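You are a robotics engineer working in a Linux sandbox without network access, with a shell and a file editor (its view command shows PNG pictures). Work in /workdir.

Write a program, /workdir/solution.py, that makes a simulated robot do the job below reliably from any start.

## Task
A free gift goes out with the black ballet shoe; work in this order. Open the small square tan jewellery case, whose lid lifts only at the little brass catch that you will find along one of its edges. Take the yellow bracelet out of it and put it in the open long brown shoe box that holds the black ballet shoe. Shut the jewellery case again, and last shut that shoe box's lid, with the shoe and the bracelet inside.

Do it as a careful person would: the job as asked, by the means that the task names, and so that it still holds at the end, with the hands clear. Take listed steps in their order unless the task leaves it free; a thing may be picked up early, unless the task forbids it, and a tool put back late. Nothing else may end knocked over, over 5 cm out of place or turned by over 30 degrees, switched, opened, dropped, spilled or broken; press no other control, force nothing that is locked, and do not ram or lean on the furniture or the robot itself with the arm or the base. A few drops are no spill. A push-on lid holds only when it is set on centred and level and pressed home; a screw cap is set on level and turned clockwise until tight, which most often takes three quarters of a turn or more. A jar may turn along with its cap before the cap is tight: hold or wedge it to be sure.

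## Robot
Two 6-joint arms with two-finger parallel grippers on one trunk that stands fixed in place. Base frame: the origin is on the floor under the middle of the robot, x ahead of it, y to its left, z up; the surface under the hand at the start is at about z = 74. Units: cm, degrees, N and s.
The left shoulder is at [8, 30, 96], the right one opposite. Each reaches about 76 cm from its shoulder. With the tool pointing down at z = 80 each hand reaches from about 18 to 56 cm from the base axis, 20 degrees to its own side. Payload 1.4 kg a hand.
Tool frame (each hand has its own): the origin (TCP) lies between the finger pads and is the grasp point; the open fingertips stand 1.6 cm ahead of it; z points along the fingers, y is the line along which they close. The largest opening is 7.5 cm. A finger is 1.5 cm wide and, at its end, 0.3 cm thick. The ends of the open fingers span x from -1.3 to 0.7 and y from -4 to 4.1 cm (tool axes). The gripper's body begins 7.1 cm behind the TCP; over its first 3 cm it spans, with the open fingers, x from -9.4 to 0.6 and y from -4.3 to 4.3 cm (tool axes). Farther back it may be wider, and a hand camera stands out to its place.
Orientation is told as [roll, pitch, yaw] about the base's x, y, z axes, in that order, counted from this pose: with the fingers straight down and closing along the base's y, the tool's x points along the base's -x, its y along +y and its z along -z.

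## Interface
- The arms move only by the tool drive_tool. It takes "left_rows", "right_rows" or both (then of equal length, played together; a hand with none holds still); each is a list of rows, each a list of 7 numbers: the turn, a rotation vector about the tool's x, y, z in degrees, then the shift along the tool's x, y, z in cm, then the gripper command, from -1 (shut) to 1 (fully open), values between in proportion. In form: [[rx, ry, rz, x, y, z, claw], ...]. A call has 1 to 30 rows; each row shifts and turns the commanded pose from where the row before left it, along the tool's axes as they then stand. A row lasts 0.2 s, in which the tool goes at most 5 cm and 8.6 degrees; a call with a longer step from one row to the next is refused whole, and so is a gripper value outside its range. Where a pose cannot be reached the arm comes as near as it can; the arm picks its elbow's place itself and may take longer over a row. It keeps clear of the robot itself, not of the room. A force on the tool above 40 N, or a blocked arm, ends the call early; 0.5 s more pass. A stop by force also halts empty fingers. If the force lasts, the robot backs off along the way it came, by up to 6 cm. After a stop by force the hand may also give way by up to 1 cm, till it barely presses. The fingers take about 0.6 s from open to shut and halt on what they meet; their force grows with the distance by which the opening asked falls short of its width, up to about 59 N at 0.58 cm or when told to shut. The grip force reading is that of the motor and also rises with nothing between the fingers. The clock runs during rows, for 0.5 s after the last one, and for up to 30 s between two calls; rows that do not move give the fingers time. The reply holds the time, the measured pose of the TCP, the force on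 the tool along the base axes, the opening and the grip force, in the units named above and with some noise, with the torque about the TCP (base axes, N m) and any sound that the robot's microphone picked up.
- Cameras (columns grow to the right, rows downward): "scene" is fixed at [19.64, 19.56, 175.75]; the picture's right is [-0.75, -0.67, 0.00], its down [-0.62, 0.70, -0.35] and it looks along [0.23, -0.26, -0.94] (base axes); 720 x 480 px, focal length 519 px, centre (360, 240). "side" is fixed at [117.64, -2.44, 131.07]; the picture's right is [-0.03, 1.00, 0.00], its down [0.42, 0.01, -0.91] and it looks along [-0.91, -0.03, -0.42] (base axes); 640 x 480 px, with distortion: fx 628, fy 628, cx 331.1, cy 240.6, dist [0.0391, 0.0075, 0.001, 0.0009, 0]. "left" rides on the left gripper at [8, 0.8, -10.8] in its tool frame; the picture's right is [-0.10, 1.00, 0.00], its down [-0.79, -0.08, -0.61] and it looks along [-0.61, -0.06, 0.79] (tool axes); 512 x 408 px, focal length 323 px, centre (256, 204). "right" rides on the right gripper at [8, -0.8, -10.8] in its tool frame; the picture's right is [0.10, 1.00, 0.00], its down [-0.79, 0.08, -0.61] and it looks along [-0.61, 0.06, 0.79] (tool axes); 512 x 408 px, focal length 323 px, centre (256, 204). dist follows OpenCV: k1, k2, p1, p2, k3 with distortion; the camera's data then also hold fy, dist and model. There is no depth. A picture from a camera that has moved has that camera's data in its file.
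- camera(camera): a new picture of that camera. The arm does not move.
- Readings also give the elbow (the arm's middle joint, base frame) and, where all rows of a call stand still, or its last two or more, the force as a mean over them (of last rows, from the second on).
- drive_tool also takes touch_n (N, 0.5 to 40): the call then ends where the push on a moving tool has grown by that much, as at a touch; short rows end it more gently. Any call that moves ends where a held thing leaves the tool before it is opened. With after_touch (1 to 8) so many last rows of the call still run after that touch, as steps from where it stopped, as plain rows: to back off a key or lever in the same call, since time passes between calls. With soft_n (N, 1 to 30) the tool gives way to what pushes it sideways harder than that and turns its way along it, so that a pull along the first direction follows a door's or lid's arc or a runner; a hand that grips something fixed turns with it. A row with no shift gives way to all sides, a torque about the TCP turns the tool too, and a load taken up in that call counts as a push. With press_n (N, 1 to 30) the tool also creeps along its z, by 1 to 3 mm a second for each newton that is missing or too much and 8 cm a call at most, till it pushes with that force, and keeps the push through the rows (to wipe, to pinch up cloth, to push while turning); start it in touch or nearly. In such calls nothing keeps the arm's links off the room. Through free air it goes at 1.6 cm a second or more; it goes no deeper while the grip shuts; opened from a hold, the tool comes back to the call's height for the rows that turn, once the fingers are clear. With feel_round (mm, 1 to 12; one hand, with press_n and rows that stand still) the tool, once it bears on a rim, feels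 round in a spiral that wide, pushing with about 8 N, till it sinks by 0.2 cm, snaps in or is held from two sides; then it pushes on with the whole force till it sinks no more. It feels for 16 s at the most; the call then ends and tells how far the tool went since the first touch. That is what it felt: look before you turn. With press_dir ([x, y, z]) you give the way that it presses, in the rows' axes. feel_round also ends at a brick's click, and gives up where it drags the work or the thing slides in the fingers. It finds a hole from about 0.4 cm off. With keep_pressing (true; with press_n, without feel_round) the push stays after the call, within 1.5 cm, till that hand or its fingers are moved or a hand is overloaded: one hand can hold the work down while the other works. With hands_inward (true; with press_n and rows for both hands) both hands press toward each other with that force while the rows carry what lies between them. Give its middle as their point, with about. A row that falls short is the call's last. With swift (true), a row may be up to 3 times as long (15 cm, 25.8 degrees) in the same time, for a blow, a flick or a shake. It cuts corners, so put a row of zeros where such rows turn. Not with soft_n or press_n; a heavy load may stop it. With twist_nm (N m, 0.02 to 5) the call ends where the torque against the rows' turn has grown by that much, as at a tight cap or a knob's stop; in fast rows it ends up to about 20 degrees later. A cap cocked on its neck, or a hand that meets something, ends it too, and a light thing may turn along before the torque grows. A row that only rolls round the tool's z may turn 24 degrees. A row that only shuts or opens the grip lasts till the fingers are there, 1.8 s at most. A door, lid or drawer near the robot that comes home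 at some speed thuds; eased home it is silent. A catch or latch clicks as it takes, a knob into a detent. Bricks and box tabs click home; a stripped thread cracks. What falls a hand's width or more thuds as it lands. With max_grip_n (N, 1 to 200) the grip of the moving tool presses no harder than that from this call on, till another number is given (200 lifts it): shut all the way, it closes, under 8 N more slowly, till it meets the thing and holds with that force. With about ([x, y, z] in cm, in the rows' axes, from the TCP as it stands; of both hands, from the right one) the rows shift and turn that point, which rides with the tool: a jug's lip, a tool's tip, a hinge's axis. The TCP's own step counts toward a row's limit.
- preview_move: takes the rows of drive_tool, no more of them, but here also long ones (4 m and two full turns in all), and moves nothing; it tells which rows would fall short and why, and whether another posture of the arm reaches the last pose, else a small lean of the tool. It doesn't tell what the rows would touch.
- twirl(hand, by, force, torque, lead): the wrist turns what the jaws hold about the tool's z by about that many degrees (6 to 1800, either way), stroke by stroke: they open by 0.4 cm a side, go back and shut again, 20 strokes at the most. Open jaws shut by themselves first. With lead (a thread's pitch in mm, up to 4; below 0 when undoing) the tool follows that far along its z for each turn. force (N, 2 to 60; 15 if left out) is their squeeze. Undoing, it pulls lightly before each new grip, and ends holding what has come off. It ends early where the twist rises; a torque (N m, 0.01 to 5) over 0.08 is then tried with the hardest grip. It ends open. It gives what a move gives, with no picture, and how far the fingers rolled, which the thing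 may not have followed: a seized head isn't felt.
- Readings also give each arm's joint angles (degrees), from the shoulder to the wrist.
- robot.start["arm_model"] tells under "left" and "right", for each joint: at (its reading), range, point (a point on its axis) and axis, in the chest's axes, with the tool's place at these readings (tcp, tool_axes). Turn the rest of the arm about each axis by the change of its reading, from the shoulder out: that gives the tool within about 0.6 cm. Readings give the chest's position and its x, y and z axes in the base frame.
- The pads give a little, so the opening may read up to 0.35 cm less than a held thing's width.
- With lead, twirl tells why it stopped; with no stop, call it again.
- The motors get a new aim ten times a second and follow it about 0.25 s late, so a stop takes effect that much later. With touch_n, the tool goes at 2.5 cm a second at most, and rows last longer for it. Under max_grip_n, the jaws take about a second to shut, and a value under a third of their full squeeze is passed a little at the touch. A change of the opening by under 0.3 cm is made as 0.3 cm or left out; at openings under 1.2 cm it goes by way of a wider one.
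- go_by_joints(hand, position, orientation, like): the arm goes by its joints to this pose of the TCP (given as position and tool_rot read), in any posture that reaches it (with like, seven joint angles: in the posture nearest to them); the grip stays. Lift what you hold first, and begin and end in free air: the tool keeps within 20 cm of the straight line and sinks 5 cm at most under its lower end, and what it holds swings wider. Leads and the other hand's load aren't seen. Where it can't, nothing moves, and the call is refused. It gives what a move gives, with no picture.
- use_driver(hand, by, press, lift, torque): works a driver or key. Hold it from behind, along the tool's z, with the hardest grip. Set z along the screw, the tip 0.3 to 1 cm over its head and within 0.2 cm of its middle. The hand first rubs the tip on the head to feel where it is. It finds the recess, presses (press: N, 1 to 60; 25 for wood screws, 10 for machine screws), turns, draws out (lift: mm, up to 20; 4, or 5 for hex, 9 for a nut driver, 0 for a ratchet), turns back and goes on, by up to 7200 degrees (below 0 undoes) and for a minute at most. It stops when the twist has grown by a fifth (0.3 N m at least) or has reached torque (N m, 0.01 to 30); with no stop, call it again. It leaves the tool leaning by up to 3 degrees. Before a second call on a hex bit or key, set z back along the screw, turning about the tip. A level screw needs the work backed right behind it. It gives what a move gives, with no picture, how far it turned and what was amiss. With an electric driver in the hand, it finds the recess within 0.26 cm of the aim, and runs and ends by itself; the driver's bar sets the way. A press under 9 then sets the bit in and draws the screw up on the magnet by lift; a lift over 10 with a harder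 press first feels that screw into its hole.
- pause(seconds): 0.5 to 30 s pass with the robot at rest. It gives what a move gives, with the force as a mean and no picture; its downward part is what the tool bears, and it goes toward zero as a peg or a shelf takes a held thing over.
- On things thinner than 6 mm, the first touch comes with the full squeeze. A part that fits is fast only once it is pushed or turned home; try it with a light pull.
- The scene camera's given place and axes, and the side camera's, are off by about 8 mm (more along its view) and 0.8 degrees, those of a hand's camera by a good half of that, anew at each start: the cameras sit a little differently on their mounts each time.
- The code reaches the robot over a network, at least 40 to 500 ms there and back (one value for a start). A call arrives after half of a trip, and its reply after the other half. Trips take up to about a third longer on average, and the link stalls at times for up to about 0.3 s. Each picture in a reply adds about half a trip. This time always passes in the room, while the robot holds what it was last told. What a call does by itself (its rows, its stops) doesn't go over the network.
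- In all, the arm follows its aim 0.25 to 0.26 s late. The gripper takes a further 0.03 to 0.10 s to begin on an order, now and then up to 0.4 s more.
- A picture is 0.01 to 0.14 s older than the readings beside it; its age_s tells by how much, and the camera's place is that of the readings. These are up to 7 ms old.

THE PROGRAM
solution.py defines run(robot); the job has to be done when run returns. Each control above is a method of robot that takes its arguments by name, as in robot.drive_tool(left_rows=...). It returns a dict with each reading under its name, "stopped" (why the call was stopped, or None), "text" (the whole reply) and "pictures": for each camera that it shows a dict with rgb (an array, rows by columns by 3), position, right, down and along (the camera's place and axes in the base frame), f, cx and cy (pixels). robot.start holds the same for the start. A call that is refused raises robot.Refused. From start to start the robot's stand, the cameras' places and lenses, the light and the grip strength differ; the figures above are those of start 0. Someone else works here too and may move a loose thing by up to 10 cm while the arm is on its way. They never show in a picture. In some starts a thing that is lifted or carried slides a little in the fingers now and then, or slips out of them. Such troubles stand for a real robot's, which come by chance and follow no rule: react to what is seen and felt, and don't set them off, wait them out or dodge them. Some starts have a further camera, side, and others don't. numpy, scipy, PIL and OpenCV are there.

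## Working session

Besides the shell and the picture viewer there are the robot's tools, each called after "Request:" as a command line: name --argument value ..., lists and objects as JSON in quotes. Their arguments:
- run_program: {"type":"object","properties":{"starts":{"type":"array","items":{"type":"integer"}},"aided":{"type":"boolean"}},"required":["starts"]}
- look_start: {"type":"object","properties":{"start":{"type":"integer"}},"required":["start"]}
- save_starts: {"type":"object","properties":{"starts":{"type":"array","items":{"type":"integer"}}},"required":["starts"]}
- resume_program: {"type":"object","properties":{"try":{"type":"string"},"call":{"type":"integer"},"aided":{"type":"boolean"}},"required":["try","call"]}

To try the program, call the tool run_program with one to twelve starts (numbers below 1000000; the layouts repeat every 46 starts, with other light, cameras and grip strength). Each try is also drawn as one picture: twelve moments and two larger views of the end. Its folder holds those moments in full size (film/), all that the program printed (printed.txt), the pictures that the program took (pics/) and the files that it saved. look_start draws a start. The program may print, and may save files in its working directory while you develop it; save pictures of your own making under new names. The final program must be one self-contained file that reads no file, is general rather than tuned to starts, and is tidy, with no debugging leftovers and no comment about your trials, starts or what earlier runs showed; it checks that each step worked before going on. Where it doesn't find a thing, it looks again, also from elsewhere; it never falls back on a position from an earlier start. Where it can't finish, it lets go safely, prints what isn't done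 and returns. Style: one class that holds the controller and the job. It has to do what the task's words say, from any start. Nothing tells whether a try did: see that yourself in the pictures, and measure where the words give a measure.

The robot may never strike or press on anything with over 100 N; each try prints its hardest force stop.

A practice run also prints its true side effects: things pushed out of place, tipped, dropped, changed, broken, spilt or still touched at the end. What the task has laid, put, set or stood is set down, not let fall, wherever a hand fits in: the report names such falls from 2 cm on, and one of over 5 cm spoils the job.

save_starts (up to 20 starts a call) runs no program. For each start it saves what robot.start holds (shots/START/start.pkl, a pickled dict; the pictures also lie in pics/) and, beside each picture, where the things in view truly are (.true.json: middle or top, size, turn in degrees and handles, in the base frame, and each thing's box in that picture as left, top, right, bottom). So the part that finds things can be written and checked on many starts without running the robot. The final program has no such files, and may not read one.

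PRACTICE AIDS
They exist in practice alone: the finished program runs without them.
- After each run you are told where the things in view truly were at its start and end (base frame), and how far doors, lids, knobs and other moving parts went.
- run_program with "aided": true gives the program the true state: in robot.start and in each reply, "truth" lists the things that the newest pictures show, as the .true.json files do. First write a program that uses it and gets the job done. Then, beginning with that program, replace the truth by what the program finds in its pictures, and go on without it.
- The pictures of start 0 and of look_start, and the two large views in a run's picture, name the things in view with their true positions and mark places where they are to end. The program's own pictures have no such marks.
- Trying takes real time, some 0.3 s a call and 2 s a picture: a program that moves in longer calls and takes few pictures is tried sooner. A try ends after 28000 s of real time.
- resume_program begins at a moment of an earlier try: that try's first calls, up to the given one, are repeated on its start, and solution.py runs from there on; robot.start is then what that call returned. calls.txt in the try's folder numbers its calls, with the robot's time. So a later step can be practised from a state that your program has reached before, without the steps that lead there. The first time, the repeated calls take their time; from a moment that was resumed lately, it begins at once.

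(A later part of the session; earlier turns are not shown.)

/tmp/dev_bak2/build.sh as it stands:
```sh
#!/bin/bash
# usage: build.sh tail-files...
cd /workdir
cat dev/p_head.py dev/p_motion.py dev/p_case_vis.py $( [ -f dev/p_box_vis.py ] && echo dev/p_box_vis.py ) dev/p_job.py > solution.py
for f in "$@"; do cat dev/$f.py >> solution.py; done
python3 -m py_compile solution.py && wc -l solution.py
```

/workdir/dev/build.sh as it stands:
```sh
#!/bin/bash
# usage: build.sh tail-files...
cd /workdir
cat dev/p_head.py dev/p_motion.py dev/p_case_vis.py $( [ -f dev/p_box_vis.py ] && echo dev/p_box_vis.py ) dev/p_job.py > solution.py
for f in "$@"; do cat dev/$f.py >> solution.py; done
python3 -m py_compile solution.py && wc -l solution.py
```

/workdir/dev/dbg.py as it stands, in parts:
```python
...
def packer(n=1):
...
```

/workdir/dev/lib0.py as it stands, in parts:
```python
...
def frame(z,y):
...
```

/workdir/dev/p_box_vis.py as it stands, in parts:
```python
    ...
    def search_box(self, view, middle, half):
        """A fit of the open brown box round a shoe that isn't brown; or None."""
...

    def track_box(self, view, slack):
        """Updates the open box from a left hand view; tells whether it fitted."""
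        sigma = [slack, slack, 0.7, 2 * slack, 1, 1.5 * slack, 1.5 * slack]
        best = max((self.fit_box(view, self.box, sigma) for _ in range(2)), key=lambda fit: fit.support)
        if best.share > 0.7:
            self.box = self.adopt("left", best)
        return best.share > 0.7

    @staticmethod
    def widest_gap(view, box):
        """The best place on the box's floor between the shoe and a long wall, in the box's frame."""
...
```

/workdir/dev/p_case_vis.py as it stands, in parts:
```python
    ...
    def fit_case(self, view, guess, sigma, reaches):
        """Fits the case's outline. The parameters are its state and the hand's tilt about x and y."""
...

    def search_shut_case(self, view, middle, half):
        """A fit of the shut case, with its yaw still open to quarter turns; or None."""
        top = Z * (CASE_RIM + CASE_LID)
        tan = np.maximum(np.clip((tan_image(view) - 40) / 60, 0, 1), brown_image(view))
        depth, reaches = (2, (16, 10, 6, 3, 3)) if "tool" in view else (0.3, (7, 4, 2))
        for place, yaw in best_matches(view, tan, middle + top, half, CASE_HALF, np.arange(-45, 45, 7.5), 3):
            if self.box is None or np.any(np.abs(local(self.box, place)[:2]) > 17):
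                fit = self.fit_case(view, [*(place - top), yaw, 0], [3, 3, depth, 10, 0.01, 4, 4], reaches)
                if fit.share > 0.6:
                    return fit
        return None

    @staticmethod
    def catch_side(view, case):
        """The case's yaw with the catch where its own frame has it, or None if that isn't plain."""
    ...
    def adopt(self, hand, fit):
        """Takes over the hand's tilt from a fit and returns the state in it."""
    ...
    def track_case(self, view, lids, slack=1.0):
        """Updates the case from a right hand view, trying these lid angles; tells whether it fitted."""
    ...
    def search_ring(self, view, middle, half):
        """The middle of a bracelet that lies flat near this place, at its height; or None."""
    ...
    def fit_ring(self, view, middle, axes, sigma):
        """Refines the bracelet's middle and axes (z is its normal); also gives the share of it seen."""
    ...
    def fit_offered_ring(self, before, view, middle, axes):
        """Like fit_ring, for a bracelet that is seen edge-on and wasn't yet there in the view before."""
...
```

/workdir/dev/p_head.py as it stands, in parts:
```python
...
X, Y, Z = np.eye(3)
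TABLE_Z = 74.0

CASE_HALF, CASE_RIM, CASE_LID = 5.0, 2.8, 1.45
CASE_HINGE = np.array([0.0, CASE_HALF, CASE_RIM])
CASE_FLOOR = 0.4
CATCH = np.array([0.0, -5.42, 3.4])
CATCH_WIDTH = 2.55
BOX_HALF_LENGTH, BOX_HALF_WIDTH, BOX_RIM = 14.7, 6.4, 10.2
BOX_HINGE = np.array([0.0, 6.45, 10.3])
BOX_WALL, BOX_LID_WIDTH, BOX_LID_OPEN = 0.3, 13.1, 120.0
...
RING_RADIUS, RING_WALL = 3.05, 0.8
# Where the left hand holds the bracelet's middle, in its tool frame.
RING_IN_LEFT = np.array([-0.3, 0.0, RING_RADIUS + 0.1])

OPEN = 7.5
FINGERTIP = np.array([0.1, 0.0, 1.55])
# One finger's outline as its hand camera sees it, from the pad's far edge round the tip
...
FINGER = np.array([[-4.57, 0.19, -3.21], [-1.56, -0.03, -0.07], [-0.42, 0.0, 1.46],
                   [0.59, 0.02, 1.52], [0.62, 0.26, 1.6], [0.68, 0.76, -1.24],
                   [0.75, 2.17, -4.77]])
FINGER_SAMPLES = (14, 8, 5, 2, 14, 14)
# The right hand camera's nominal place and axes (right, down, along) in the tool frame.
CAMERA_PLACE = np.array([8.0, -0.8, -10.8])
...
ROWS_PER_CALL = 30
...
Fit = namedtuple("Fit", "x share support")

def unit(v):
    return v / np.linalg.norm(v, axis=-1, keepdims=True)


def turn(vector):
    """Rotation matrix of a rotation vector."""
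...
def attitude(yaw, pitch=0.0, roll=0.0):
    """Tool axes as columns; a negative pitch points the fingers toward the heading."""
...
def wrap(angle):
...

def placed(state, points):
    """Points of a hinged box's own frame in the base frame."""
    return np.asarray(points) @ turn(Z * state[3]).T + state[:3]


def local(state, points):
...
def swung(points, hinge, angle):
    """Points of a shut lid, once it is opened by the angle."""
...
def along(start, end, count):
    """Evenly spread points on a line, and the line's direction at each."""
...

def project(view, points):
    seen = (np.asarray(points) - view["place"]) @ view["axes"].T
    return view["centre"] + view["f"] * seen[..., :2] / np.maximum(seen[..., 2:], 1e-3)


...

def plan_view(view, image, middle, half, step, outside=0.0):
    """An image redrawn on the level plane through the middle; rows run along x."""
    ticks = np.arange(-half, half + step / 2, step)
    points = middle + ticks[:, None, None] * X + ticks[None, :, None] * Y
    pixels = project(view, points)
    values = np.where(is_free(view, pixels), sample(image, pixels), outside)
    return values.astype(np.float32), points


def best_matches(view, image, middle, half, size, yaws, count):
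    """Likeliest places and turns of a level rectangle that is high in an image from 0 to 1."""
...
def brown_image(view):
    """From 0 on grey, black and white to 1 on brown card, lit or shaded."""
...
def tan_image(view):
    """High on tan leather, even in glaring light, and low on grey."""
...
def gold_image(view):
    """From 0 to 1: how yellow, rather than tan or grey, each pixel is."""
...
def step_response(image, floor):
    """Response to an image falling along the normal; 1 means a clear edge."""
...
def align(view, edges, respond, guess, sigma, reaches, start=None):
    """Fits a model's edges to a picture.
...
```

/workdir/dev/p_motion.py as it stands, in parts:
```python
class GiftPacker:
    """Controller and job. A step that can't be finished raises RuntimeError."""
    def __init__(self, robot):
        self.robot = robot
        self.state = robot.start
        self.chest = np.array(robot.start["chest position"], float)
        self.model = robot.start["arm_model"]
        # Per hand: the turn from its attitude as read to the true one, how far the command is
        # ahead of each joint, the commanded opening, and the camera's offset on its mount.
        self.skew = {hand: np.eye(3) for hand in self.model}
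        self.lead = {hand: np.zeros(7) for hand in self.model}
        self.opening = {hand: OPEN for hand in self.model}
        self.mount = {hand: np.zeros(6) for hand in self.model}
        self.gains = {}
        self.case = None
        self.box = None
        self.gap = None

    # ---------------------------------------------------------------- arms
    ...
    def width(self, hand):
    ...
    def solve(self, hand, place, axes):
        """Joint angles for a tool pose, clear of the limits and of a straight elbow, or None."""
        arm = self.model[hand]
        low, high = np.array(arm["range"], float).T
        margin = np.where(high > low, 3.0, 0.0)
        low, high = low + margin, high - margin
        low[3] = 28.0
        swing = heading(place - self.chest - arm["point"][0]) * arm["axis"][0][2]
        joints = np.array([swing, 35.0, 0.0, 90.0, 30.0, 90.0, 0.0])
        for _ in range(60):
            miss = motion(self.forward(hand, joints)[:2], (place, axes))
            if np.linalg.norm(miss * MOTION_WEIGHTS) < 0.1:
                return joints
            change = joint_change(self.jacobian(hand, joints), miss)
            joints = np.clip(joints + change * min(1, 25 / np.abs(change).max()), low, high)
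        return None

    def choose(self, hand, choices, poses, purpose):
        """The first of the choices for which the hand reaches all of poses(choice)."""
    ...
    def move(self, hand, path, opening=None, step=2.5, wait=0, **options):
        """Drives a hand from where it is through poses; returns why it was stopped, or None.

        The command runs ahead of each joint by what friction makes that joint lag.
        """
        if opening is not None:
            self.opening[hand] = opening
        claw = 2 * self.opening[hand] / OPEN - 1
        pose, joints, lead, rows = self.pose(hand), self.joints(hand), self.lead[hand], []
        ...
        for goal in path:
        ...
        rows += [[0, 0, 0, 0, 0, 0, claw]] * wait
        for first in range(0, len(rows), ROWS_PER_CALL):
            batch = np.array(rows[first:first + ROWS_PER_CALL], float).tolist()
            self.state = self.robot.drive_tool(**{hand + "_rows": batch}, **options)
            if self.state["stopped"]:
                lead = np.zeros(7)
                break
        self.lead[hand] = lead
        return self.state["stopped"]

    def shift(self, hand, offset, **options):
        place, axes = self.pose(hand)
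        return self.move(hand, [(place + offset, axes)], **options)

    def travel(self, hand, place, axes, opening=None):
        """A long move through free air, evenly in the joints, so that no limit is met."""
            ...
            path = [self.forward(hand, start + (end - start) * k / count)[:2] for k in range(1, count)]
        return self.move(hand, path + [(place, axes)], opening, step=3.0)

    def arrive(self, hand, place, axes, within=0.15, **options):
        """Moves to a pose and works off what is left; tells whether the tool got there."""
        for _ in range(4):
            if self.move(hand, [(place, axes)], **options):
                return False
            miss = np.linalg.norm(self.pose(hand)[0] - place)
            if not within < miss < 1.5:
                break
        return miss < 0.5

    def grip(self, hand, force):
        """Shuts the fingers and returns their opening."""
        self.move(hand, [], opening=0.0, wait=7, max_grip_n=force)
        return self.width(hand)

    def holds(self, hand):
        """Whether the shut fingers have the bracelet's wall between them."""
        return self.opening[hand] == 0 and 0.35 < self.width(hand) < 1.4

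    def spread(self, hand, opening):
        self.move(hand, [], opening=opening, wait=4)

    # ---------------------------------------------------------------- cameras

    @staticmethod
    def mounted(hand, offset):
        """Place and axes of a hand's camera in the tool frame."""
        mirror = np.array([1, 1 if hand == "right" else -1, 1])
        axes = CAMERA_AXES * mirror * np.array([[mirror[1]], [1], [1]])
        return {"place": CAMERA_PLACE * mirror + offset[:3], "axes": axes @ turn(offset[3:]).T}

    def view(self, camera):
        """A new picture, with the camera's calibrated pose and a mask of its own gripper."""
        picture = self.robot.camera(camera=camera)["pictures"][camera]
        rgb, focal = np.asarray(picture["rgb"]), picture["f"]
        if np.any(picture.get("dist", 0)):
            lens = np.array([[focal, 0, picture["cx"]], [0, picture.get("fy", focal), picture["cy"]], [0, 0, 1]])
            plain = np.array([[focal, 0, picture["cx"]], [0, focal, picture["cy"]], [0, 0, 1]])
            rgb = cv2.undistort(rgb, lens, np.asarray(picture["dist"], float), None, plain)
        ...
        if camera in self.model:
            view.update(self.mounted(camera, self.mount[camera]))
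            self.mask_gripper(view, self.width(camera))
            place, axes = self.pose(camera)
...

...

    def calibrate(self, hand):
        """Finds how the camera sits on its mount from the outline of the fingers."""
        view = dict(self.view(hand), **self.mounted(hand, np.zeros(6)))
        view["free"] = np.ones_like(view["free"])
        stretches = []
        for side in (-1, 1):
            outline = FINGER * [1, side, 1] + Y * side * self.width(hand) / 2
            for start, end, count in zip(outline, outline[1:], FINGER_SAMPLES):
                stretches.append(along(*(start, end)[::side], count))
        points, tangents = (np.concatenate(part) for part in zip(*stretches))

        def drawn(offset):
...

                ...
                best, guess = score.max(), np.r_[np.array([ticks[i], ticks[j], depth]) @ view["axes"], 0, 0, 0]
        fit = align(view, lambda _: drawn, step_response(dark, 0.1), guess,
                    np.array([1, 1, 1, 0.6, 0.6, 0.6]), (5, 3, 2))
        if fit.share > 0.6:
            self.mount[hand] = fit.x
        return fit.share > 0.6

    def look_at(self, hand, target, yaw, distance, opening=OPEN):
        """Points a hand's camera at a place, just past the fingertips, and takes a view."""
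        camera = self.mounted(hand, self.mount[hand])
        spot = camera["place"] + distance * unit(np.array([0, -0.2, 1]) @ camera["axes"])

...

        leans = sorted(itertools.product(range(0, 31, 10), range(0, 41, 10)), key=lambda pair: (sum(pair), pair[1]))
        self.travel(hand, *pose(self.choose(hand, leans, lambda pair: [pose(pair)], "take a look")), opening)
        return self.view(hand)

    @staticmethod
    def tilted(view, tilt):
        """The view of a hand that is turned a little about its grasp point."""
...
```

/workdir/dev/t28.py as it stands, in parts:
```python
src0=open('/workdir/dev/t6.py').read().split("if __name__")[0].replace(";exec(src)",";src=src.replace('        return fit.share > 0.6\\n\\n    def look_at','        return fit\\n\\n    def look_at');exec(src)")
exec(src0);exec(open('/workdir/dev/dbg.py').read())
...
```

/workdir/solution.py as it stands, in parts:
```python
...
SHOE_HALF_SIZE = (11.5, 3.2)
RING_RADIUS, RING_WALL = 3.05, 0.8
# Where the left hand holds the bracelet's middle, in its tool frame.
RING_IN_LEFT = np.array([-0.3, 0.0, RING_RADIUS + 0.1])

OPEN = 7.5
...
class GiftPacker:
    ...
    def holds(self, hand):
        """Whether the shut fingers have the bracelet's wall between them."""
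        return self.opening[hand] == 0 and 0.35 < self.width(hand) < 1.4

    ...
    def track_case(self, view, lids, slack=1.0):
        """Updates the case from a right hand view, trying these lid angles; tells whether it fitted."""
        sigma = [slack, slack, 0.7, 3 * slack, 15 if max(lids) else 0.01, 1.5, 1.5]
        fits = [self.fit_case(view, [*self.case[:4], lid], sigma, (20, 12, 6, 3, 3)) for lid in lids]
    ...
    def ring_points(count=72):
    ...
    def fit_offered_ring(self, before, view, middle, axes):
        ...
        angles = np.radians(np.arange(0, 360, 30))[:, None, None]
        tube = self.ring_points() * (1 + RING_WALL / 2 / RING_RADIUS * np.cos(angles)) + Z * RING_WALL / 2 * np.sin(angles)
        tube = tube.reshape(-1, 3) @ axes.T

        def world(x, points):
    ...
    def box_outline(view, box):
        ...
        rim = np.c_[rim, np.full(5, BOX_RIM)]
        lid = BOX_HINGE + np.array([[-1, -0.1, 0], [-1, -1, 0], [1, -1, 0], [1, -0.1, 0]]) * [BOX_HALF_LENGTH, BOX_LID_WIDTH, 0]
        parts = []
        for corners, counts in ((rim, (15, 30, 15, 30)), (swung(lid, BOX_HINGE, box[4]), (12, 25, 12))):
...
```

```bash
cd /workdir; python3 - <<'E'
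def sub(p, pairs):
    s=open(p).read()
    for a,b in pairs:
        assert s.count(a)==1,(p,a,s.count(a))
        s=s.replace(a,b)
    open(p,'w').write(s)

sub('dev/p_head.py',[
('''TABLE_Z = 74.0
''','''TABLE_Z = 74.0
CLEAR_Z = TABLE_Z + 23
SIDE = {"left": 1, "right": -1}
ATTEMPTS = 6
'''),
('''RING_IN_LEFT = np.array([-0.3, 0.0, RING_RADIUS + 0.1])

OPEN = 7.5
''','''RING_IN_LEFT = np.array([-0.3, 0.0, RING_RADIUS - 0.4])

OPEN, PICK_OPENING = 7.5, 2.2
'''),
('''# The right hand camera's nominal''','''# Balls (middle in the tool frame, radius) that cover a hand behind its fingers.
HAND_BALLS = np.array([[-1.5, -2.2, -8.5, 2.5], [-1.5, 2.2, -8.5, 2.5], [-7, -2.2, -8.5, 2.5],
                       [-7, 2.2, -8.5, 2.5], [8, 0, -11.5, 2.8], [3.5, 0, -12, 2.5],
                       [-4.4, 0, -14, 4.5], [-4.4, 0, -20, 4.5], [-4.4, 0, -26, 4.5]])
# The right hand camera's nominal'''),
('''def unit(v):''','''def require(condition, trouble):
    if not condition:
        raise RuntimeError(trouble)


def unit(v):'''),
('''def project(view, points):''','''def finger_outlines(opening):
    """Points on the outlines of both fingers, and their directions, in the tool frame."""
    stretches = []
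    for side in (-1, 1):
        outline = FINGER * [1, side, 1] + Y * side * opening / 2
        for start, end, count in zip(outline, outline[1:], FINGER_SAMPLES):
            stretches.append(along(*(start, end)[::side], count))
    return [np.concatenate(part) for part in zip(*stretches)]


def beyond_block(points, low, high):
    """How far points lie outside a block; negative inside it."""
    return np.maximum(low - points, points - high).max(-1)


def project(view, points):'''),
('''def plan_view(''','''def region(view, corners):
    """Mask of the free pixels within a polygon of the room."""
    mask = np.zeros_like(view["free"])
    cv2.fillPoly(mask, [project(view, corners).round().astype(np.int32)], 1)
    return mask * view["free"] > 0


def plan_view('''),
])

sub('dev/p_motion.py',[
('''        self.mount = {hand: np.zeros(6) for hand in self.model}
        self.gains = {}
        self.case = None
        self.box = None
        self.gap = None
''','''        self.mount = {hand: Fit(np.zeros(6), 0.6, 0) for hand in self.model}
        self.gains = {}
        # The states of case and shoe box, and the bracelet's place to be in the box's frame.
        self.case = self.box = self.gap = None
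'''),
('margin = np.where(high > low, 3.0, 0.0)','margin = np.where(high > low, 6.0, 0.0)'),
('''        """Drives a hand from where it is through poses; returns why it was stopped, or None.

        The command runs ahead of each joint by what friction makes that joint lag.
        """''','''        """Drives a hand from where it is through poses, then waits for that many rows.

        The command runs ahead of each joint by what friction makes that joint lag.
        """'''),
('''        for first in range(0, len(rows), ROWS_PER_CALL):
            batch = np.array(rows[first:first + ROWS_PER_CALL], float).tolist()
            self.state = self.robot.drive_tool(**{hand + "_rows": batch}, **options)
            if self.state["stopped"]:
                lead = np.zeros(7)
                break
        self.lead[hand] = lead
        return self.state["stopped"]

    def shift(self, hand, offset, **options):
        place, axes = self.pose(hand)
        return self.move(hand, [(place + offset, axes)], **options)
''','''        self.lead[hand] = np.zeros(7)
        for first in range(0, len(rows), ROWS_PER_CALL):
            batch = np.array(rows[first:first + ROWS_PER_CALL], float).tolist()
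            self.state = self.robot.drive_tool(**{hand + "_rows": batch}, **options)
            require(not self.state["stopped"], self.state["stopped"])
        self.lead[hand] = lead

    def shift(self, hand, offset, **options):
        place, axes = self.pose(hand)
        self.move(hand, [(place + offset, axes)], **options)
'''),
('''        return self.move(hand, path + [(place, axes)], opening, step=3.0)

    def arrive(self, hand, place, axes, within=0.15, **options):
        """Moves to a pose and works off what is left; tells whether the tool got there."""
        for _ in range(4):
            if self.move(hand, [(place, axes)], **options):
                return False
            miss = np.linalg.norm(self.pose(hand)[0] - place)
            if not within < miss < 1.5:
                break
        return miss < 0.5
''','''        self.move(hand, path + [(place, axes)], opening, step=3.0)

    def arrive(self, hand, place, axes, within=0.15, **options):
        """Moves to a pose and works off what is left."""
        for _ in range(4):
            self.move(hand, [(place, axes)], **options)
            miss = np.linalg.norm(self.pose(hand)[0] - place)
            if not within < miss < 2:
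                break
        require(miss < 1, f"the {hand} hand didn't get to its place")

    def press_down(self, hand, force, rows):
        """Lets a hand sink till it bears on something with this force."""
        self.move(hand, [], wait=rows, press_n=force, press_dir=(-Z @ self.pose(hand)[1]).tolist())

    def withdraw(self, hand):
        """Draws a hand back along its fingers, to above the things on the table."""
        place, axes = self.pose(hand)
        self.shift(hand, -axes[:, 2] * np.clip((CLEAR_Z - place[2]) / max(-axes[2, 2], 0.1), 5, 22))

    def park(self):
        """Takes both hands up and to their own sides."""
        rest = {hand: np.array([30.0, 32.0 * side, CLEAR_Z + 11]) for hand, side in SIDE.items()}
        away = [hand for hand in rest if np.linalg.norm(self.pose(hand)[0] - rest[hand]) > 3]
        for hand in away:
            self.withdraw(hand)
        for hand in away:
            self.travel(hand, rest[hand], attitude(0, -25))

    def clearance(self, pose, in_case=False):
        """How far a hand at this pose stays off the table, the case and the shoe box."""
        fingers = finger_outlines(PICK_OPENING)[0]
        points = pose[0] + np.r_[fingers, HAND_BALLS[:, :3]] @ pose[1].T
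        case, box = local(self.case, points), local(self.box, points)
        case_top = np.array([CASE_HALF, CASE_HALF, CASE_RIM])
        box_top = np.array([BOX_HALF_LENGTH, BOX_HALF_WIDTH, BOX_RIM])
        past_wall = np.abs(case[:, :2]).max(1) - CASE_HALF
        gaps = np.min([
            np.maximum(-past_wall - CASE_WALL if in_case else past_wall, case[:, 2] - CASE_RIM),
            beyond_block(swung(case, CASE_HINGE, -self.case[4]), case_top * [-1, -1, 1], case_top + Z * CASE_LID),
            beyond_block(box, -box_top, box_top),
            beyond_block(swung(box, BOX_HINGE, -self.box[4]), box_top * [-1, -1, 1] - Z * 2, box_top + 0.5)], 0)
        balls = np.minimum(gaps, points[:, 2] - TABLE_Z)[len(fingers):] - HAND_BALLS[:, 3]
        return min(gaps[:len(fingers)].min(), balls.min())
'''),
('''            view.update(self.mounted(camera, self.mount[camera]))
''','''            if self.mount[camera].share < 0.9 and self.opening[camera] == OPEN:
                self.mount[camera] = max(self.mount[camera], self.calibrate(camera, view), key=lambda fit: fit.share)
            view.update(self.mounted(camera, self.mount[camera].x))
'''),
('''    def calibrate(self, hand):
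        """Finds how the camera sits on its mount from the outline of the fingers."""
        view = dict(self.view(hand), **self.mounted(hand, np.zeros(6)))
        view["free"] = np.ones_like(view["free"])
        stretches = []
        for side in (-1, 1):
            outline = FINGER * [1, side, 1] + Y * side * self.width(hand) / 2
            for start, end, count in zip(outline, outline[1:], FINGER_SAMPLES):
                stretches.append(along(*(start, end)[::side], count))
        points, tangents = (np.concatenate(part) for part in zip(*stretches))
''','''    def calibrate(self, hand, view):
        """Fits how a hand's camera sits on its mount to the outline of the fingers."""
        view = dict(view, **self.mounted(hand, np.zeros(6)))
        points, tangents = finger_outlines(self.width(hand))
'''),
('''        fit = align(view, lambda _: drawn, step_response(dark, 0.1), guess,
                    np.array([1, 1, 1, 0.6, 0.6, 0.6]), (5, 3, 2))
        if fit.share > 0.6:
            self.mount[hand] = fit.x
        return fit.share > 0.6

    def look_at(self, hand, target, yaw, distance, opening=OPEN):
        """Points a hand's camera at a place, just past the fingertips, and takes a view."""
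        camera = self.mounted(hand, self.mount[hand])
''','''        return align(view, lambda _: drawn, step_response(dark, 0.1), guess,
                     np.array([1, 1, 1, 0.6, 0.6, 0.6]), (5, 3, 2))

    def look_at(self, hand, target, yaw, distance):
        """Points a hand's camera at a place, just past the fingertips, and takes a view."""
        camera = self.mounted(hand, self.mount[hand].x)
'''),
('''        self.travel(hand, *pose(self.choose(hand, leans, lambda pair: [pose(pair)], "take a look")), opening)
        return self.view(hand)
''','''        best = self.choose(hand, leans, lambda pair: [pose(pair)], "take a look")
        self.travel(hand, *pose(best), opening=None if self.holds(hand) else OPEN)
        return self.view(hand)

    def survey(self, hand, yaw):
        """Views of a hand's side of the table from one place after another.

        Each comes with the middle and the half width of the patch to search in it.
        """
        middle = np.array([48.0, 15.0 * SIDE[hand], TABLE_Z])
        yield self.view("scene"), middle, 36
        self.park()
        yield self.view("scene"), middle, 36
        for offset in ([0, 0, 0], [0, -14, 0], [0, 16, 0], [12, 0, 0]):
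            patch = middle + np.multiply(offset, [1, SIDE[hand], 1])
            yield self.look_at(hand, patch, yaw, 48), patch, 20
'''),
])
sub('dev/p_head.py',[('CASE_FLOOR = 0.4\n','CASE_FLOOR, CASE_WALL = 0.4, 0.3\n')])

s=open('dev/p_case_vis.py').read()
a=s.index('    def search_shut_case');b=s.index('    @staticmethod\n    def catch_side')
s=s[:a]+'''    def search_case(self, view, middle, half):
        """A fit of the case, or None. The yaw of a shut one is still open to quarter turns."""
        top = Z * (CASE_RIM + CASE_LID)
        tan = np.maximum(np.clip((tan_image(view) - 40) / 60, 0, 1), brown_image(view))
        depth, reaches = (2, (16, 10, 6, 3, 3)) if "tool" in view else (0.3, (7, 4, 2))
        shapes = [(0, 0)]
        if self.case is not None:
            shapes += itertools.product(range(0, 360, 90), (45, 95))
        for place, yaw in best_matches(view, tan, middle + top, half, CASE_HALF, np.arange(-45, 45, 7.5), 3):
            if np.any(np.abs(local(self.box, place)[:2]) > 17):
                best = max((self.fit_case(view, [*(place - top), yaw + quarter, lid],
                                          [3, 3, depth, 10, 15 if lid else 0.01, 4, 4], reaches)
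                            for quarter, lid in shapes), key=lambda fit: fit.support * (fit.x[4] > -5))
                if best.share > 0.6:
                    return best
        return None

'''+s[b:]
open('dev/p_case_vis.py','w').write(s)
E
cat > dev/p_job.py <<'E'

    # ---------------------------------------------------------------- finding things

    def find_box(self):
        """Searches the table for the open shoe box."""
        for view, middle, half in self.survey("left", 0):
            rough = self.search_box(view, middle, half)
            if rough is None:
                continue
            self.box = np.r_[rough.x[:2], TABLE_Z, rough.x[3:5]]
            self.withdraw("left")
            close = self.look_at_box()
            if not self.track_box(close, 2.0):
                continue
            # The fixed camera tells a heading better than the arm does.
            twist = wrap(rough.x[3] - self.box[3])
            if "tool" not in view and abs(twist) < 7:
                self.skew["left"] = turn(Z * twist) @ self.skew["left"]
                self.box[:3] = close["tool"] + turn(Z * twist) @ (self.box[:3] - close["tool"])
                self.box[3] += twist
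            return
        raise RuntimeError("the open shoe box wasn't found")

    def look_at_box(self):
        return self.look_at("left", placed(self.box, [0, 1, 8]), away(self.box), 40)

    def check_box(self):
        """Updates the open shoe box from a new look, and searches if it has gone."""
        if not self.track_box(self.look_at_box(), 1.5, swing=15):
            self.find_box()

    def find_case(self):
        """Searches the table for the case and, if it is shut, for the edge with its catch."""
        for (view, middle, half), yaw in zip(self.survey("right", 60), itertools.cycle((90, 0, 45, -60))):
            rough = self.search_case(view, middle, half)
            if rough is None:
                continue
            view = self.look_at("right", rough.x[:3] + Z * CASE_RIM, yaw, 30)
            fit = self.search_case(view, rough.x[:3], 14)
            if fit is None:
                continue
            yaw = fit.x[3] if fit.x[4] > 15 else self.catch_side(self.tilted(view, [*fit.x[5:], 0]), fit.x[:5])
            if yaw is not None:
                self.case = self.adopt("right", fit)
                self.case[3] = wrap(yaw)
                return
        raise RuntimeError("the jewellery case or its catch wasn't found")

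    def check_case(self):
        """Updates the case from a new look, and searches if it isn't where it was."""
        if self.case is not None:
            view = self.look_at("right", self.case[:3] + Z * CASE_RIM, self.case[3] + 90, 30)
            if self.track_case(view, (0, 25, 50, 75, 95)):
                return
        self.find_case()

    def find_on_table(self):
        """The middle of a bracelet that has fallen on the table."""
        for view, middle, half in self.survey("right", 60):
            ring = self.search_ring(view, middle + Z * RING_WALL / 2, half)
            if ring is not None:
                ring = self.search_ring(self.look_at("right", ring, 60, 46), ring, 6)
            if ring is not None:
                return ring
        raise RuntimeError("the bracelet wasn't found")

    def bracelet_in_box(self):
        """Looks into the shoe box for the bracelet, and again from nearer if it isn't seen."""
        self.check_box()
        if self.shows_gold(self.view("left")):
            return True
        return any(self.shows_gold(self.look_at("left", placed(self.box, [x, -1, 6]), away(self.box), 36))
                   for x in (-9, 6))

    # ---------------------------------------------------------------- opening the case

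    def lift_by_catch(self):
        """Pinches the catch by its ends and swings the lid part way open."""
        def pinch(lean, offset=(0, 0, 0)):
            axes = turn(Z * self.case[3]) @ turn(Y * -lean) @ attitude(90, -40)
            return placed(self.case, CATCH + offset) - axes @ [-0.55, 0, 0.75], axes

        def swing(pose, angle, back=0):
            hinge, spin = placed(self.case, CASE_HINGE), turn(turn(Z * self.case[3]) @ X * -angle)
            return hinge + spin @ (pose[0] - hinge) - turn(Z * self.case[3]) @ Y * back, spin @ pose[1]

        def poses(choice):
            return [pinch(choice[0], [0, -3, 8])] + [swing(pinch(choice[0]), choice[1], back) for back in (0, 5)]

        lean, last = self.choose("right", itertools.product(range(0, 36, 5), (55, 50, 45, 40, 35)), poses,
                                 "open the jewellery case")
        self.travel("right", *pinch(lean, [0, -3, 8]), opening=5.0)
        for offset in ([0, -1.5, 3.5], [0, -1.2, 0.3]):
            self.arrive("right", *pinch(lean, offset), within=0.3)
            require(self.track_case(self.view("right"), [0]), "the jewellery case has moved")
        self.arrive("right", *pinch(lean))
        require(abs(self.grip("right", 15) - CATCH_WIDTH) < 0.4, "the fingers missed the catch")
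        held = self.pose("right")
        self.move("right", [swing(held, angle) for angle in np.arange(2.5, last + 1, 2.5)])
        self.spread("right", 5.0)
        self.move("right", [swing(held, last, 5)])

    def push_case_open(self):
        """Pushes the raised lid upright with the slanted edge of the shut fingers."""
        def touch(lean, angle, offset=(0, 0, 0)):
            axes = turn(Z * self.case[3]) @ turn(Y * -lean) @ attitude(90, -55)
            edge = swung([0, -CASE_HALF, CASE_RIM], CASE_HINGE, angle)
            return placed(self.case, edge + offset) - axes @ [-1.5, 0, 0], axes

        def poses(lean):
            return [touch(lean, lid, [0, -5, 3]), touch(lean, 98), touch(lean, 97, [0, -5, 3])]

        lid = self.case[4]
        lean = self.choose("right", range(0, 51, 5), poses, "open the jewellery case")
        self.grip("right", 200)
        self.travel("right", *touch(lean, lid, [0, -5, 3]))
        self.move("right", [touch(lean, lid, [0, -2, -0.7])])
        self.move("right", [touch(lean, angle) for angle in np.arange(lid, 99, 3.0)], step=0.7)
        self.move("right", [touch(lean, 97, [0, -5, 3])])

    def open_case(self):
        self.check_case()
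        if self.case[4] < 25:
            self.lift_by_catch()
            self.check_case()
            require(self.case[4] >= 25, "the lid didn't come up with the catch")
        if self.case[4] < 85:
            self.push_case_open()
            self.check_case()
        require(self.case[4] >= 85, "the jewellery case isn't wide open")

    # ---------------------------------------------------------------- moving the bracelet

    def pick_bracelet(self, ring):
        """Takes the lying bracelet by its wall, where there is most room for the right hand."""
        def grasp(choice, back):
            yaw, lean = choice
            axes = attitude(yaw, -lean)
            tip = ring - axes[:, 1] * RING_RADIUS - Z * RING_WALL / 2
            return tip - axes @ (FINGERTIP + Z * back), axes

        def rank(choice):
            room = min(self.clearance(grasp(choice, back), in_case) for back in (0, 7, 15))
            return abs(choice[0]) / 200 + choice[1] / 50 - min(room, 2.0)

        in_case = np.abs(local(self.case, ring)[:2]).max() < CASE_HALF
        choices = sorted(itertools.product(range(-90, 121, 10), range(10, 41, 5)), key=rank)
        choice = self.choose("right", choices, lambda choice: [grasp(choice, 0), grasp(choice, 15)], "take the bracelet")
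        self.travel("right", *grasp(choice, 15), opening=5.0)
        for back in (7, 3.5):
            self.arrive("right", *grasp(choice, back), within=0.3)
            ring, _, share = self.fit_ring(self.view("right"), ring, np.eye(3), [1, 1, 0.4, 8, 8])
            require(share > 0.4, "the bracelet has moved")
        self.arrive("right", *grasp(choice, 3.2), opening=PICK_OPENING)
        self.arrive("right", *grasp(choice, 1.6))
        self.move("right", [grasp(choice, 0.3)], step=0.5)
        self.press_down("right", 3, 6)
        self.grip("right", 30)
        self.move("right", [grasp(choice, 5)], step=0.8)
        self.move("right", [grasp(choice, 15)])
        require(self.holds("right"), "the fingers missed the bracelet")

    def measure_held(self, middle, axes):
        """Refines the middle and axes of the bracelet in the right hand, both in its tool frame."""
        place, tool = self.pose("right")
        seen, seen_axes, share = self.fit_ring(self.view("right"), place + tool @ middle, tool @ axes,
                                               [0.6, 0.6, 0.6, 15, 15])
        return ((seen - place) @ tool, tool.T @ seen_axes) if share > 0.45 else (middle, axes)

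    def hand_over(self):
        """Passes the bracelet to the left hand, which takes it by its faces on the far side."""
        meeting = placed(self.box, swung([3, -BOX_HALF_WIDTH, BOX_RIM], BOX_HINGE, BOX_LID_OPEN) + [0, 5.5, 7])
        held, held_axes = self.measure_held(np.array([0, RING_RADIUS, 1.0]), self.pose("right")[1].T)

        def offer(angles):
            axes = attitude(*angles)
            return meeting - axes @ held, axes

        def take(giver, back, middle, ring_axes):
            across = -ring_axes[:, 2]
            ahead = unit(np.cross(across, np.cross(-giver[:, 1], across)))
            axes = np.c_[np.cross(across, ahead), across, ahead]
            return middle - axes @ (RING_IN_LEFT + Z * back), axes

        def poses(angles):
            return [take(attitude(*angles), back, meeting, attitude(*angles) @ held_axes) for back in (7, -2)]

        choices = (angles for angles in itertools.product((5, 20, -10), (-45, -55, -35), (30, 40, 20, 50))
                   if self.solve("right", *offer(angles)) is not None)
        angles = self.choose("left", choices, poses, "take over the bracelet")
        self.travel("left", *poses(angles)[0], opening=6.0)
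        before = self.view("left")
        self.travel("right", *offer(angles))
        require(self.holds("right"), "the bracelet slipped out of the right hand")
        held, held_axes = self.measure_held(held, held_axes)
        place, giver = self.pose("right")
        middle, ring_axes, share = self.fit_offered_ring(before, self.view("left"), place + giver @ held, giver @ held_axes)
        require(share > 0.5, "the left hand doesn't see the bracelet")
        for back in (3, 0):
            self.arrive("left", *take(giver, back, middle, ring_axes), within=0.3)
        self.grip("left", 30)
        require(self.holds("left"), "the left hand missed the bracelet")
        self.spread("right", 2.6)
        self.shift("right", -giver[:, 2] * 4)
        self.shift("right", -Y * 10)
        self.shift("left", Z * 3)
        self.shift("left", Y * 14)

    def set_down(self):
        """Stands the bracelet on the box's floor beside the shoe."""
        def pose(lean, height):
            tilt = turn(turn(Z * self.box[3]) @ X * 10 * np.sign(self.gap[1]))
            axes = tilt @ attitude(away(self.box), -lean)
            middle = placed(self.box, self.gap + Z * (RING_RADIUS + RING_WALL / 2)) + tilt @ Z * height
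            return middle - axes @ RING_IN_LEFT, axes

        self.check_box()
        lean = self.choose("left", range(10, 41, 5), lambda lean: [pose(lean, 0), pose(lean, 13)], "lower the bracelet")
        self.travel("left", *pose(lean, 13))
        for height in (11.5, 6):
            self.arrive("left", *pose(lean, height), within=0.3)
            require(self.holds("left"), "the bracelet slipped out of the left hand")
            require(self.track_box(self.view("left"), 1.0), "the shoe box has moved")
            self.arrive("left", *pose(lean, height), within=0.3)
        self.move("left", [pose(lean, 0.8)], step=0.6)
        self.press_down("left", 2, 7)
        self.spread("left", 1.9)
        self.move("left", [pose(lean, 3)], step=0.8)
        self.move("left", [pose(lean, 13)])

    def move_bracelet(self):
        if self.holds("right"):
            self.lay_down("right")
        if not self.holds("left"):
            self.open_case()
            ring = self.search_ring(self.view("right"), self.case[:3] + Z * (CASE_FLOOR + RING_WALL / 2), 4)
            if ring is None and self.bracelet_in_box():
                return
            self.check_box()
            self.gap = self.widest_gap(self.view("left"), self.box)
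            self.pick_bracelet(self.find_on_table() if ring is None else ring)
            self.hand_over()
        self.set_down()
        require(self.bracelet_in_box(), "the bracelet isn't seen in the shoe box")

    # ---------------------------------------------------------------- shutting the lids

    def push_shut(self, hand, state, hinge, edge, force):
        """Brings the shut fingers behind a lid, whose outer edge this is, and eases it home."""
        tilt = turn(turn(Z * state[3]) @ X * 15)
        top, contact = swung(edge, hinge, state[4]), edge + Y * 2

        def pose(lean, point):
            axes = tilt @ attitude(away(state), -lean)
            return placed(state, point) - axes @ FINGERTIP, axes

        approach = [top + [0, -2, 4], top + [0, 4, 3.5], top + [0, 3.5, -2.2]][:3 if state[4] > 45 else 2]
        lean = self.choose(hand, range(10, 51, 5), lambda lean: [pose(lean, point) for point in approach + [contact]],
                           "shut a lid")
        self.grip(hand, 200)
        self.travel(hand, *pose(lean, approach[0]))
        self.move(hand, [pose(lean, point) for point in approach[1:]], step=1.5)
        arc = [swung(contact, hinge, angle) for angle in np.arange(state[4], 0, -3)]
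        self.move(hand, [pose(lean, point) for point in arc + [contact - Z * 0.3]], step=0.7)
        self.press_down(hand, force, 8)
        miss = self.pose(hand)[0][2] - pose(lean, contact)[0][2]
        self.move(hand, [pose(lean, contact + Z * 12)])
        require(abs(miss) < 1.2, "the lid isn't felt at its shut height")

    def shut_case(self):
        self.check_case()
        self.push_shut("right", self.case, CASE_HINGE, np.array([0, -CASE_HALF, CASE_RIM + CASE_LID]), 15)
        self.check_case()
        require(self.case[4] < 4.5, "the jewellery case isn't shut")

    def shut_box(self):
        if self.shows_shoe(self.look_at_box()):
            self.check_box()
        else:
            self.box[4] = 0.0
        self.push_shut("left", self.box, BOX_HINGE, BOX_HINGE + [3, -BOX_LID_WIDTH, 0.2], 6)
        require(not self.shows_shoe(self.look_at_box()), "the shoe box isn't shut")

    # ---------------------------------------------------------------- the job

    def lay_down(self, hand):
        """Lowers the held bracelet onto the table beside the case and lets go."""
        def pose(choice, height):
            axes = attitude(0, -choice[1])
            return placed(self.case, [0, choice[0], height]) - axes @ FINGERTIP, axes

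        low = 1.5 if hand == "right" else 7.0
        choices = [choice for choice in itertools.product((-15, 15), (15, 25, 35))
                   if self.clearance(pose(choice, low)) > 1]
        choice = self.choose(hand, choices, lambda choice: [pose(choice, low), pose(choice, 28)], "lay the bracelet down")
        self.travel(hand, *pose(choice, 28))
        self.move(hand, [pose(choice, low)], step=1.5)
        self.press_down(hand, 2, 12)
        self.spread(hand, 2.6)
        self.park()

    def back_off(self):
        """Frees the hands of all but the bracelet and parks them."""
        if self.opening["right"] == 0 and self.width("right") > 1.4:
            self.spread("right", 5.0)
        elif self.holds("right") and self.holds("left"):
            self.spread("right", 2.6)
        self.park()

    def let_go(self):
        for hand in filter(self.holds, SIDE):
            self.lay_down(hand)

    def attempt(self, action):
        """Runs an action and tells whether it worked."""
        try:
            action()
        except (RuntimeError, self.robot.Refused) as trouble:
            print(f"Trouble: {trouble}")
            return False
        return True

    def work(self):
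        steps = [("find the shoe box", self.find_box),
                 ("open the jewellery case", self.open_case),
                 ("put the bracelet in the shoe box", self.move_bracelet),
                 ("shut the jewellery case", self.shut_case),
                 ("shut the shoe box", self.shut_box)]
        for number, (_, step) in enumerate(steps):
            for _ in range(ATTEMPTS):
                if self.attempt(step):
                    break
                self.attempt(self.back_off)
            else:
                self.attempt(self.let_go)
                print("Not done:", ", ".join(name for name, _ in steps[number:]))
                return
        print("Done: the bracelet is in the shoe box, and both lids are shut.")


def run(robot):
    GiftPacker(robot).work()
E
python3 - <<'E'
def sub(p, pairs):
    s=open(p).read()
    for a,b in pairs:
        assert s.count(a)==1,(p,a,s.count(a))
        s=s.replace(a,b)
    open(p,'w').write(s)
sub('dev/p_head.py',[('''def placed(state''','''def away(state):
    """The heading along a box's hinge that points away from the robot."""
    return (state[3] + 90) % 180 - 90


def placed(state''')])
sub('dev/p_motion.py',[('''        away = [hand for hand in rest if np.linalg.norm(self.pose(hand)[0] - rest[hand]) > 3]
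        for hand in away:
            self.withdraw(hand)
        for hand in away:''','''        hands = [hand for hand in rest if np.linalg.norm(self.pose(hand)[0] - rest[hand]) > 3]
        for hand in hands:
            self.withdraw(hand)
        for hand in hands:''')])
sub('dev/p_box_vis.py',[('''    def track_box(self, view, slack):''','''    def track_box(self, view, slack, swing=1):'''),
('sigma = [slack, slack, 0.7, 2 * slack, 1, 1.5 * slack, 1.5 * slack]','sigma = [slack, slack, 0.7, 2 * slack, swing, 1.5 * slack, 1.5 * slack]'),
('''        if best.share > 0.7:
            self.box = self.adopt("left", best)
        return best.share > 0.7
''','''        if best.share > 0.75:
            self.box = self.adopt("left", best)
        return best.share > 0.75

    def within_rim(self, view):
        corners = np.array([[1, 1, 1], [1, -1, 1], [-1, -1, 1], [-1, 1, 1]])
        return region(view, placed(self.box, corners * [BOX_HALF_LENGTH - 1, BOX_HALF_WIDTH - 0.5, BOX_RIM]))

    def shows_shoe(self, view):
        """Whether the black shoe shows within the box's rim."""
        return np.mean(view["rgb"][self.within_rim(view), 0] < 60) > 0.06

    def shows_gold(self, view):
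        """Whether something narrow and yellow shows within the box's rim."""
        narrow = cv2.morphologyEx(gold_image(view), cv2.MORPH_TOPHAT, np.ones((15, 15), np.uint8))
        return np.sum(narrow[self.within_rim(view)] > 0.5) >= 10
''')])
E
dev/build.sh; awk 'length>120{print FILENAME": "FNR": "length}' solution.py
```

```text
1157 solution.py
solution.py: 714: 123
solution.py: 742: 128
solution.py: 963: 121
solution.py: 1012: 124
solution.py: 1110: 122
```

```bash
cd /workdir; cat > dev/ed.py <<'E'
def sub(p, pairs):
    p='/workdir/dev/'+p+'.py';s=open(p).read()
    for a,b in pairs:
        assert s.count(a)==1,(p,a,s.count(a))
        s=s.replace(a,b)
    open(p,'w').write(s)
E
cd dev; python3 - <<'E'
from ed import sub
sub('p_head',[('CASE_FLOOR, CASE_WALL = 0.4, 0.3\n','CASE_FLOOR, CASE_WALL = 0.4, 0.3\n# Lid angles as seen: shut, raised enough to push on, and wide open.\nCASE_SHUT, CASE_RAISED, CASE_OPEN = 4.5, 25.0, 85.0\n'),
('RING_RADIUS, RING_WALL = 3.05, 0.8\n','RING_RADIUS, RING_WALL = 3.05, 0.8\n# The least and most that shut fingers read with the bracelet between them.\nRING_GRIP = (0.35, 1.25)\n')])
sub('p_motion',[('0.35 < self.width(hand) < 1.4','RING_GRIP[0] < self.width(hand) < RING_GRIP[1]')])
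sub('p_case_vis',[('15 if max(lids) else 0.01, 1.5','15 if max(lids) > 1 else 0.01, 1.5'),
('''        tube = self.ring_points() * (1 + RING_WALL / 2 / RING_RADIUS * np.cos(angles)) + Z * RING_WALL / 2 * np.sin(angles)
        tube = tube.reshape(-1, 3) @ axes.T
''','''        wall = self.ring_points() / RING_RADIUS * np.cos(angles) + Z * np.sin(angles)
        tube = (self.ring_points() + wall * RING_WALL / 2).reshape(-1, 3) @ axes.T
''')])
sub('p_box_vis',[('''        lid = BOX_HINGE + np.array([[-1, -0.1, 0], [-1, -1, 0], [1, -1, 0], [1, -0.1, 0]]) * [BOX_HALF_LENGTH, BOX_LID_WIDTH, 0]
''','''        lid = np.array([[-1, -0.1, 0], [-1, -1, 0], [1, -1, 0], [1, -0.1, 0]])
        lid = BOX_HINGE + lid * [BOX_HALF_LENGTH, BOX_LID_WIDTH, 0]
''')])
s=open('p_job.py').read()
a=s.index('    def lift_by_catch');b=s.index('    def push_case_open')
s=s[:a]+'''    def lift_by_catch(self):
        """Pinches the catch by its ends and swings the lid part way open."""
        def pinch(lean, angle, offset=(0, 0, 0)):
            axes = turn(Z * self.case[3]) @ turn(X * -angle) @ turn(Y * -lean) @ attitude(90, -40)
            return placed(self.case, swung(CATCH, CASE_HINGE, angle) + offset) - axes @ [-0.55, 0, 0.75], axes

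        def poses(choice):
            return [pinch(choice[0], self.case[4], [0, -3, 8]), pinch(*choice), pinch(*choice, [0, -5, 0])]

        if self.case[4] < CASE_SHUT:
            self.case[4] = 0.0
        lean, last = self.choose("right", itertools.product(range(0, 36, 5), (55, 50, 45, 40)), poses,
                                 "open the jewellery case")
        self.travel("right", *poses((lean, last))[0], opening=5.0)
        for offset in ([0, -1.5, 3.5], [0, -1.2, 0.3]):
            self.arrive("right", *pinch(lean, self.case[4], offset), within=0.3)
            require(self.track_case(self.view("right"), [self.case[4]]), "the jewellery case has moved")
        self.arrive("right", *pinch(lean, self.case[4]))
        require(abs(self.grip("right", 15) - CATCH_WIDTH) < 0.4, "the fingers missed the catch")
        (place, axes), hinge = self.pose("right"), placed(self.case, CASE_HINGE)
        spins = [turn(turn(Z * self.case[3]) @ X * -angle) for angle in np.arange(2.5, last - self.case[4] + 1, 2.5)]
        self.move("right", [(hinge + spin @ (place - hinge), spin @ axes) for spin in spins])
        self.spread("right", 5.0)
        self.shift("right", turn(Z * self.case[3]) @ Y * -5)

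'''+s[b:]
open('p_job.py','w').write(s)
sub('p_job',[('''        if self.case[4] < 25:
            self.lift_by_catch()
            self.check_case()
            require(self.case[4] >= 25, "the lid didn't come up with the catch")
        if self.case[4] < 85:
            self.push_case_open()
            self.check_case()
        require(self.case[4] >= 85,''','''        if self.case[4] < CASE_RAISED:
            self.lift_by_catch()
            self.check_case()
            require(self.case[4] >= CASE_RAISED, "the lid didn't come up with the catch")
        if self.case[4] < CASE_OPEN:
            self.push_case_open()
            self.check_case()
        require(self.case[4] >= CASE_OPEN,'''),
('require(self.case[4] < 4.5,','require(self.case[4] < CASE_SHUT,'),
('''        self.grip("right", 30)
        self.move("right", [grasp(choice, 5)], step=0.8)
        self.move("right", [grasp(choice, 15)])
        require(self.holds("right"), "the fingers missed the bracelet")
''','''        self.grip("right", 30)
        require(self.holds("right"), "the fingers missed the bracelet")
        self.move("right", [grasp(choice, 5)], step=0.8)
        self.move("right", [grasp(choice, 15)])
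        require(self.holds("right"), "the bracelet slipped out of the right hand")
'''),
('''        if self.opening["right"] == 0 and self.width("right") > 1.4:
            self.spread("right", 5.0)
        elif self.holds("right") and self.holds("left"):
            self.spread("right", 2.6)
''','''        stuck = self.opening["right"] == 0 and self.width("right") >= RING_GRIP[1]
        if stuck or all(map(self.holds, SIDE)):
            self.spread("right", min(self.width("right") + 1.7, OPEN))
'''),
('''        choice = self.choose("right", choices, lambda choice: [grasp(choice, 0), grasp(choice, 15)], "take the bracelet")
''','''        choice = self.choose("right", choices, lambda choice: [grasp(choice, 0), grasp(choice, 15)],
                             "take the bracelet")
'''),
('''        middle, ring_axes, share = self.fit_offered_ring(before, self.view("left"), place + giver @ held, giver @ held_axes)
''','''        middle, ring_axes, share = self.fit_offered_ring(before, self.view("left"),
                                                         place + giver @ held, giver @ held_axes)
'''),
('''        choice = self.choose(hand, choices, lambda choice: [pose(choice, low), pose(choice, 28)], "lay the bracelet down")
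''','''        choice = self.choose(hand, choices, lambda choice: [pose(choice, low), pose(choice, 28)],
                             "lay the bracelet down")
''')])
E
cd ..; dev/build.sh; awk 'length>120{print FILENAME": "FNR": "length}' solution.py
cat > dev/t29.py <<'E'
exec(open('/workdir/dev/t6.py').read().split("if __name__")[0]);exec(open('/workdir/dev/dbg.py').read())
g=packer()
g.case=np.array([53,-20,74,0,95.]);g.box=np.array([46.9,16.2,74,174,121.])
ring=g.case[:3]+Z*.8
def grasp(choice, back):
    yaw, lean = choice
    axes = attitude(yaw, -lean)
    tip = ring - axes[:, 1] * RING_RADIUS - Z * RING_WALL / 2
    return tip - axes @ (FINGERTIP + Z * back), axes
print(list(range(-90,121,10)))
for lean in (10,15,20,30): print(lean,np.array([min(g.clearance(grasp((y,lean),b),True) for b in (0,7,15)) for y in range(-90,121,10)]).round(1),[int(g.solve('right',*grasp((y,lean),15)) is not None) for y in range(-90,121,10)])
for h,s in SIDE.items(): print(g.solve(h,np.array([30,32*s,108.]),attitude(0,-25)))
E
python3 dev/t29.py
```

```text
1164 solution.py
[-90, -80, -70, -60, -50, -40, -30, -20, -10, 0, 10, 20, 30, 40, 50, 60, 70, 80, 90, 100, 110, 120]
10 [-2.1 -1.7 -1.5 -0.1  0.3  0.4  0.2  0.2  0.1 -0.1 -0.2 -0.2 -0.   0.3 -0.2 -0.9 -1.4 -1.8 -2.  -2.8 -3.  -2.6] [1, 1, 1, 1, 1, 1, 1, 1, 1, 1, 1, 1, 1, 1, 1, 1, 0, 0, 0, 0, 0, 0]
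15 [-2.6 -2.6 -2.  -1.   0.1  0.5  0.3  0.3  0.1 -0.1 -0.2 -0.2 -0.1  0.1  0.5  0.  -0.4 -0.8 -1.  -1.8 -2.5 -3. ] [0, 1, 1, 1, 1, 1, 1, 1, 1, 1, 1, 1, 1, 1, 1, 1, 1, 1, 0, 0, 0, 0]
20 [-1.9 -2.6 -2.  -0.9 -0.1  0.3  0.4  0.4  0.1 -0.2 -0.3 -0.3 -0.2  0.   0.3  0.4  0.4  0.1 -0.2 -0.8 -1.5 -2.1] [0, 1, 1, 1, 1, 1, 1, 1, 1, 1, 1, 1, 1, 1, 1, 1, 1, 1, 0, 0, 0, 0]
30 [-1.3 -1.4 -1.3 -0.5 -0.2  0.   0.3  0.6  0.1 -0.2 -0.4 -0.5 -0.4 -0.2  0.   0.3  0.6  0.1 -0.2 -0.4 -0.5 -0.4] [0, 0, 1, 1, 1, 1, 1, 1, 1, 1, 1, 1, 1, 1, 1, 1, 1, 1, 0, 0, 0, 0]
[ -5.45 -15.7    0.    95.67  75.09  87.7   -4.94]
[ -5.44 -15.71   0.    95.66  75.1   87.7   -4.94]
```

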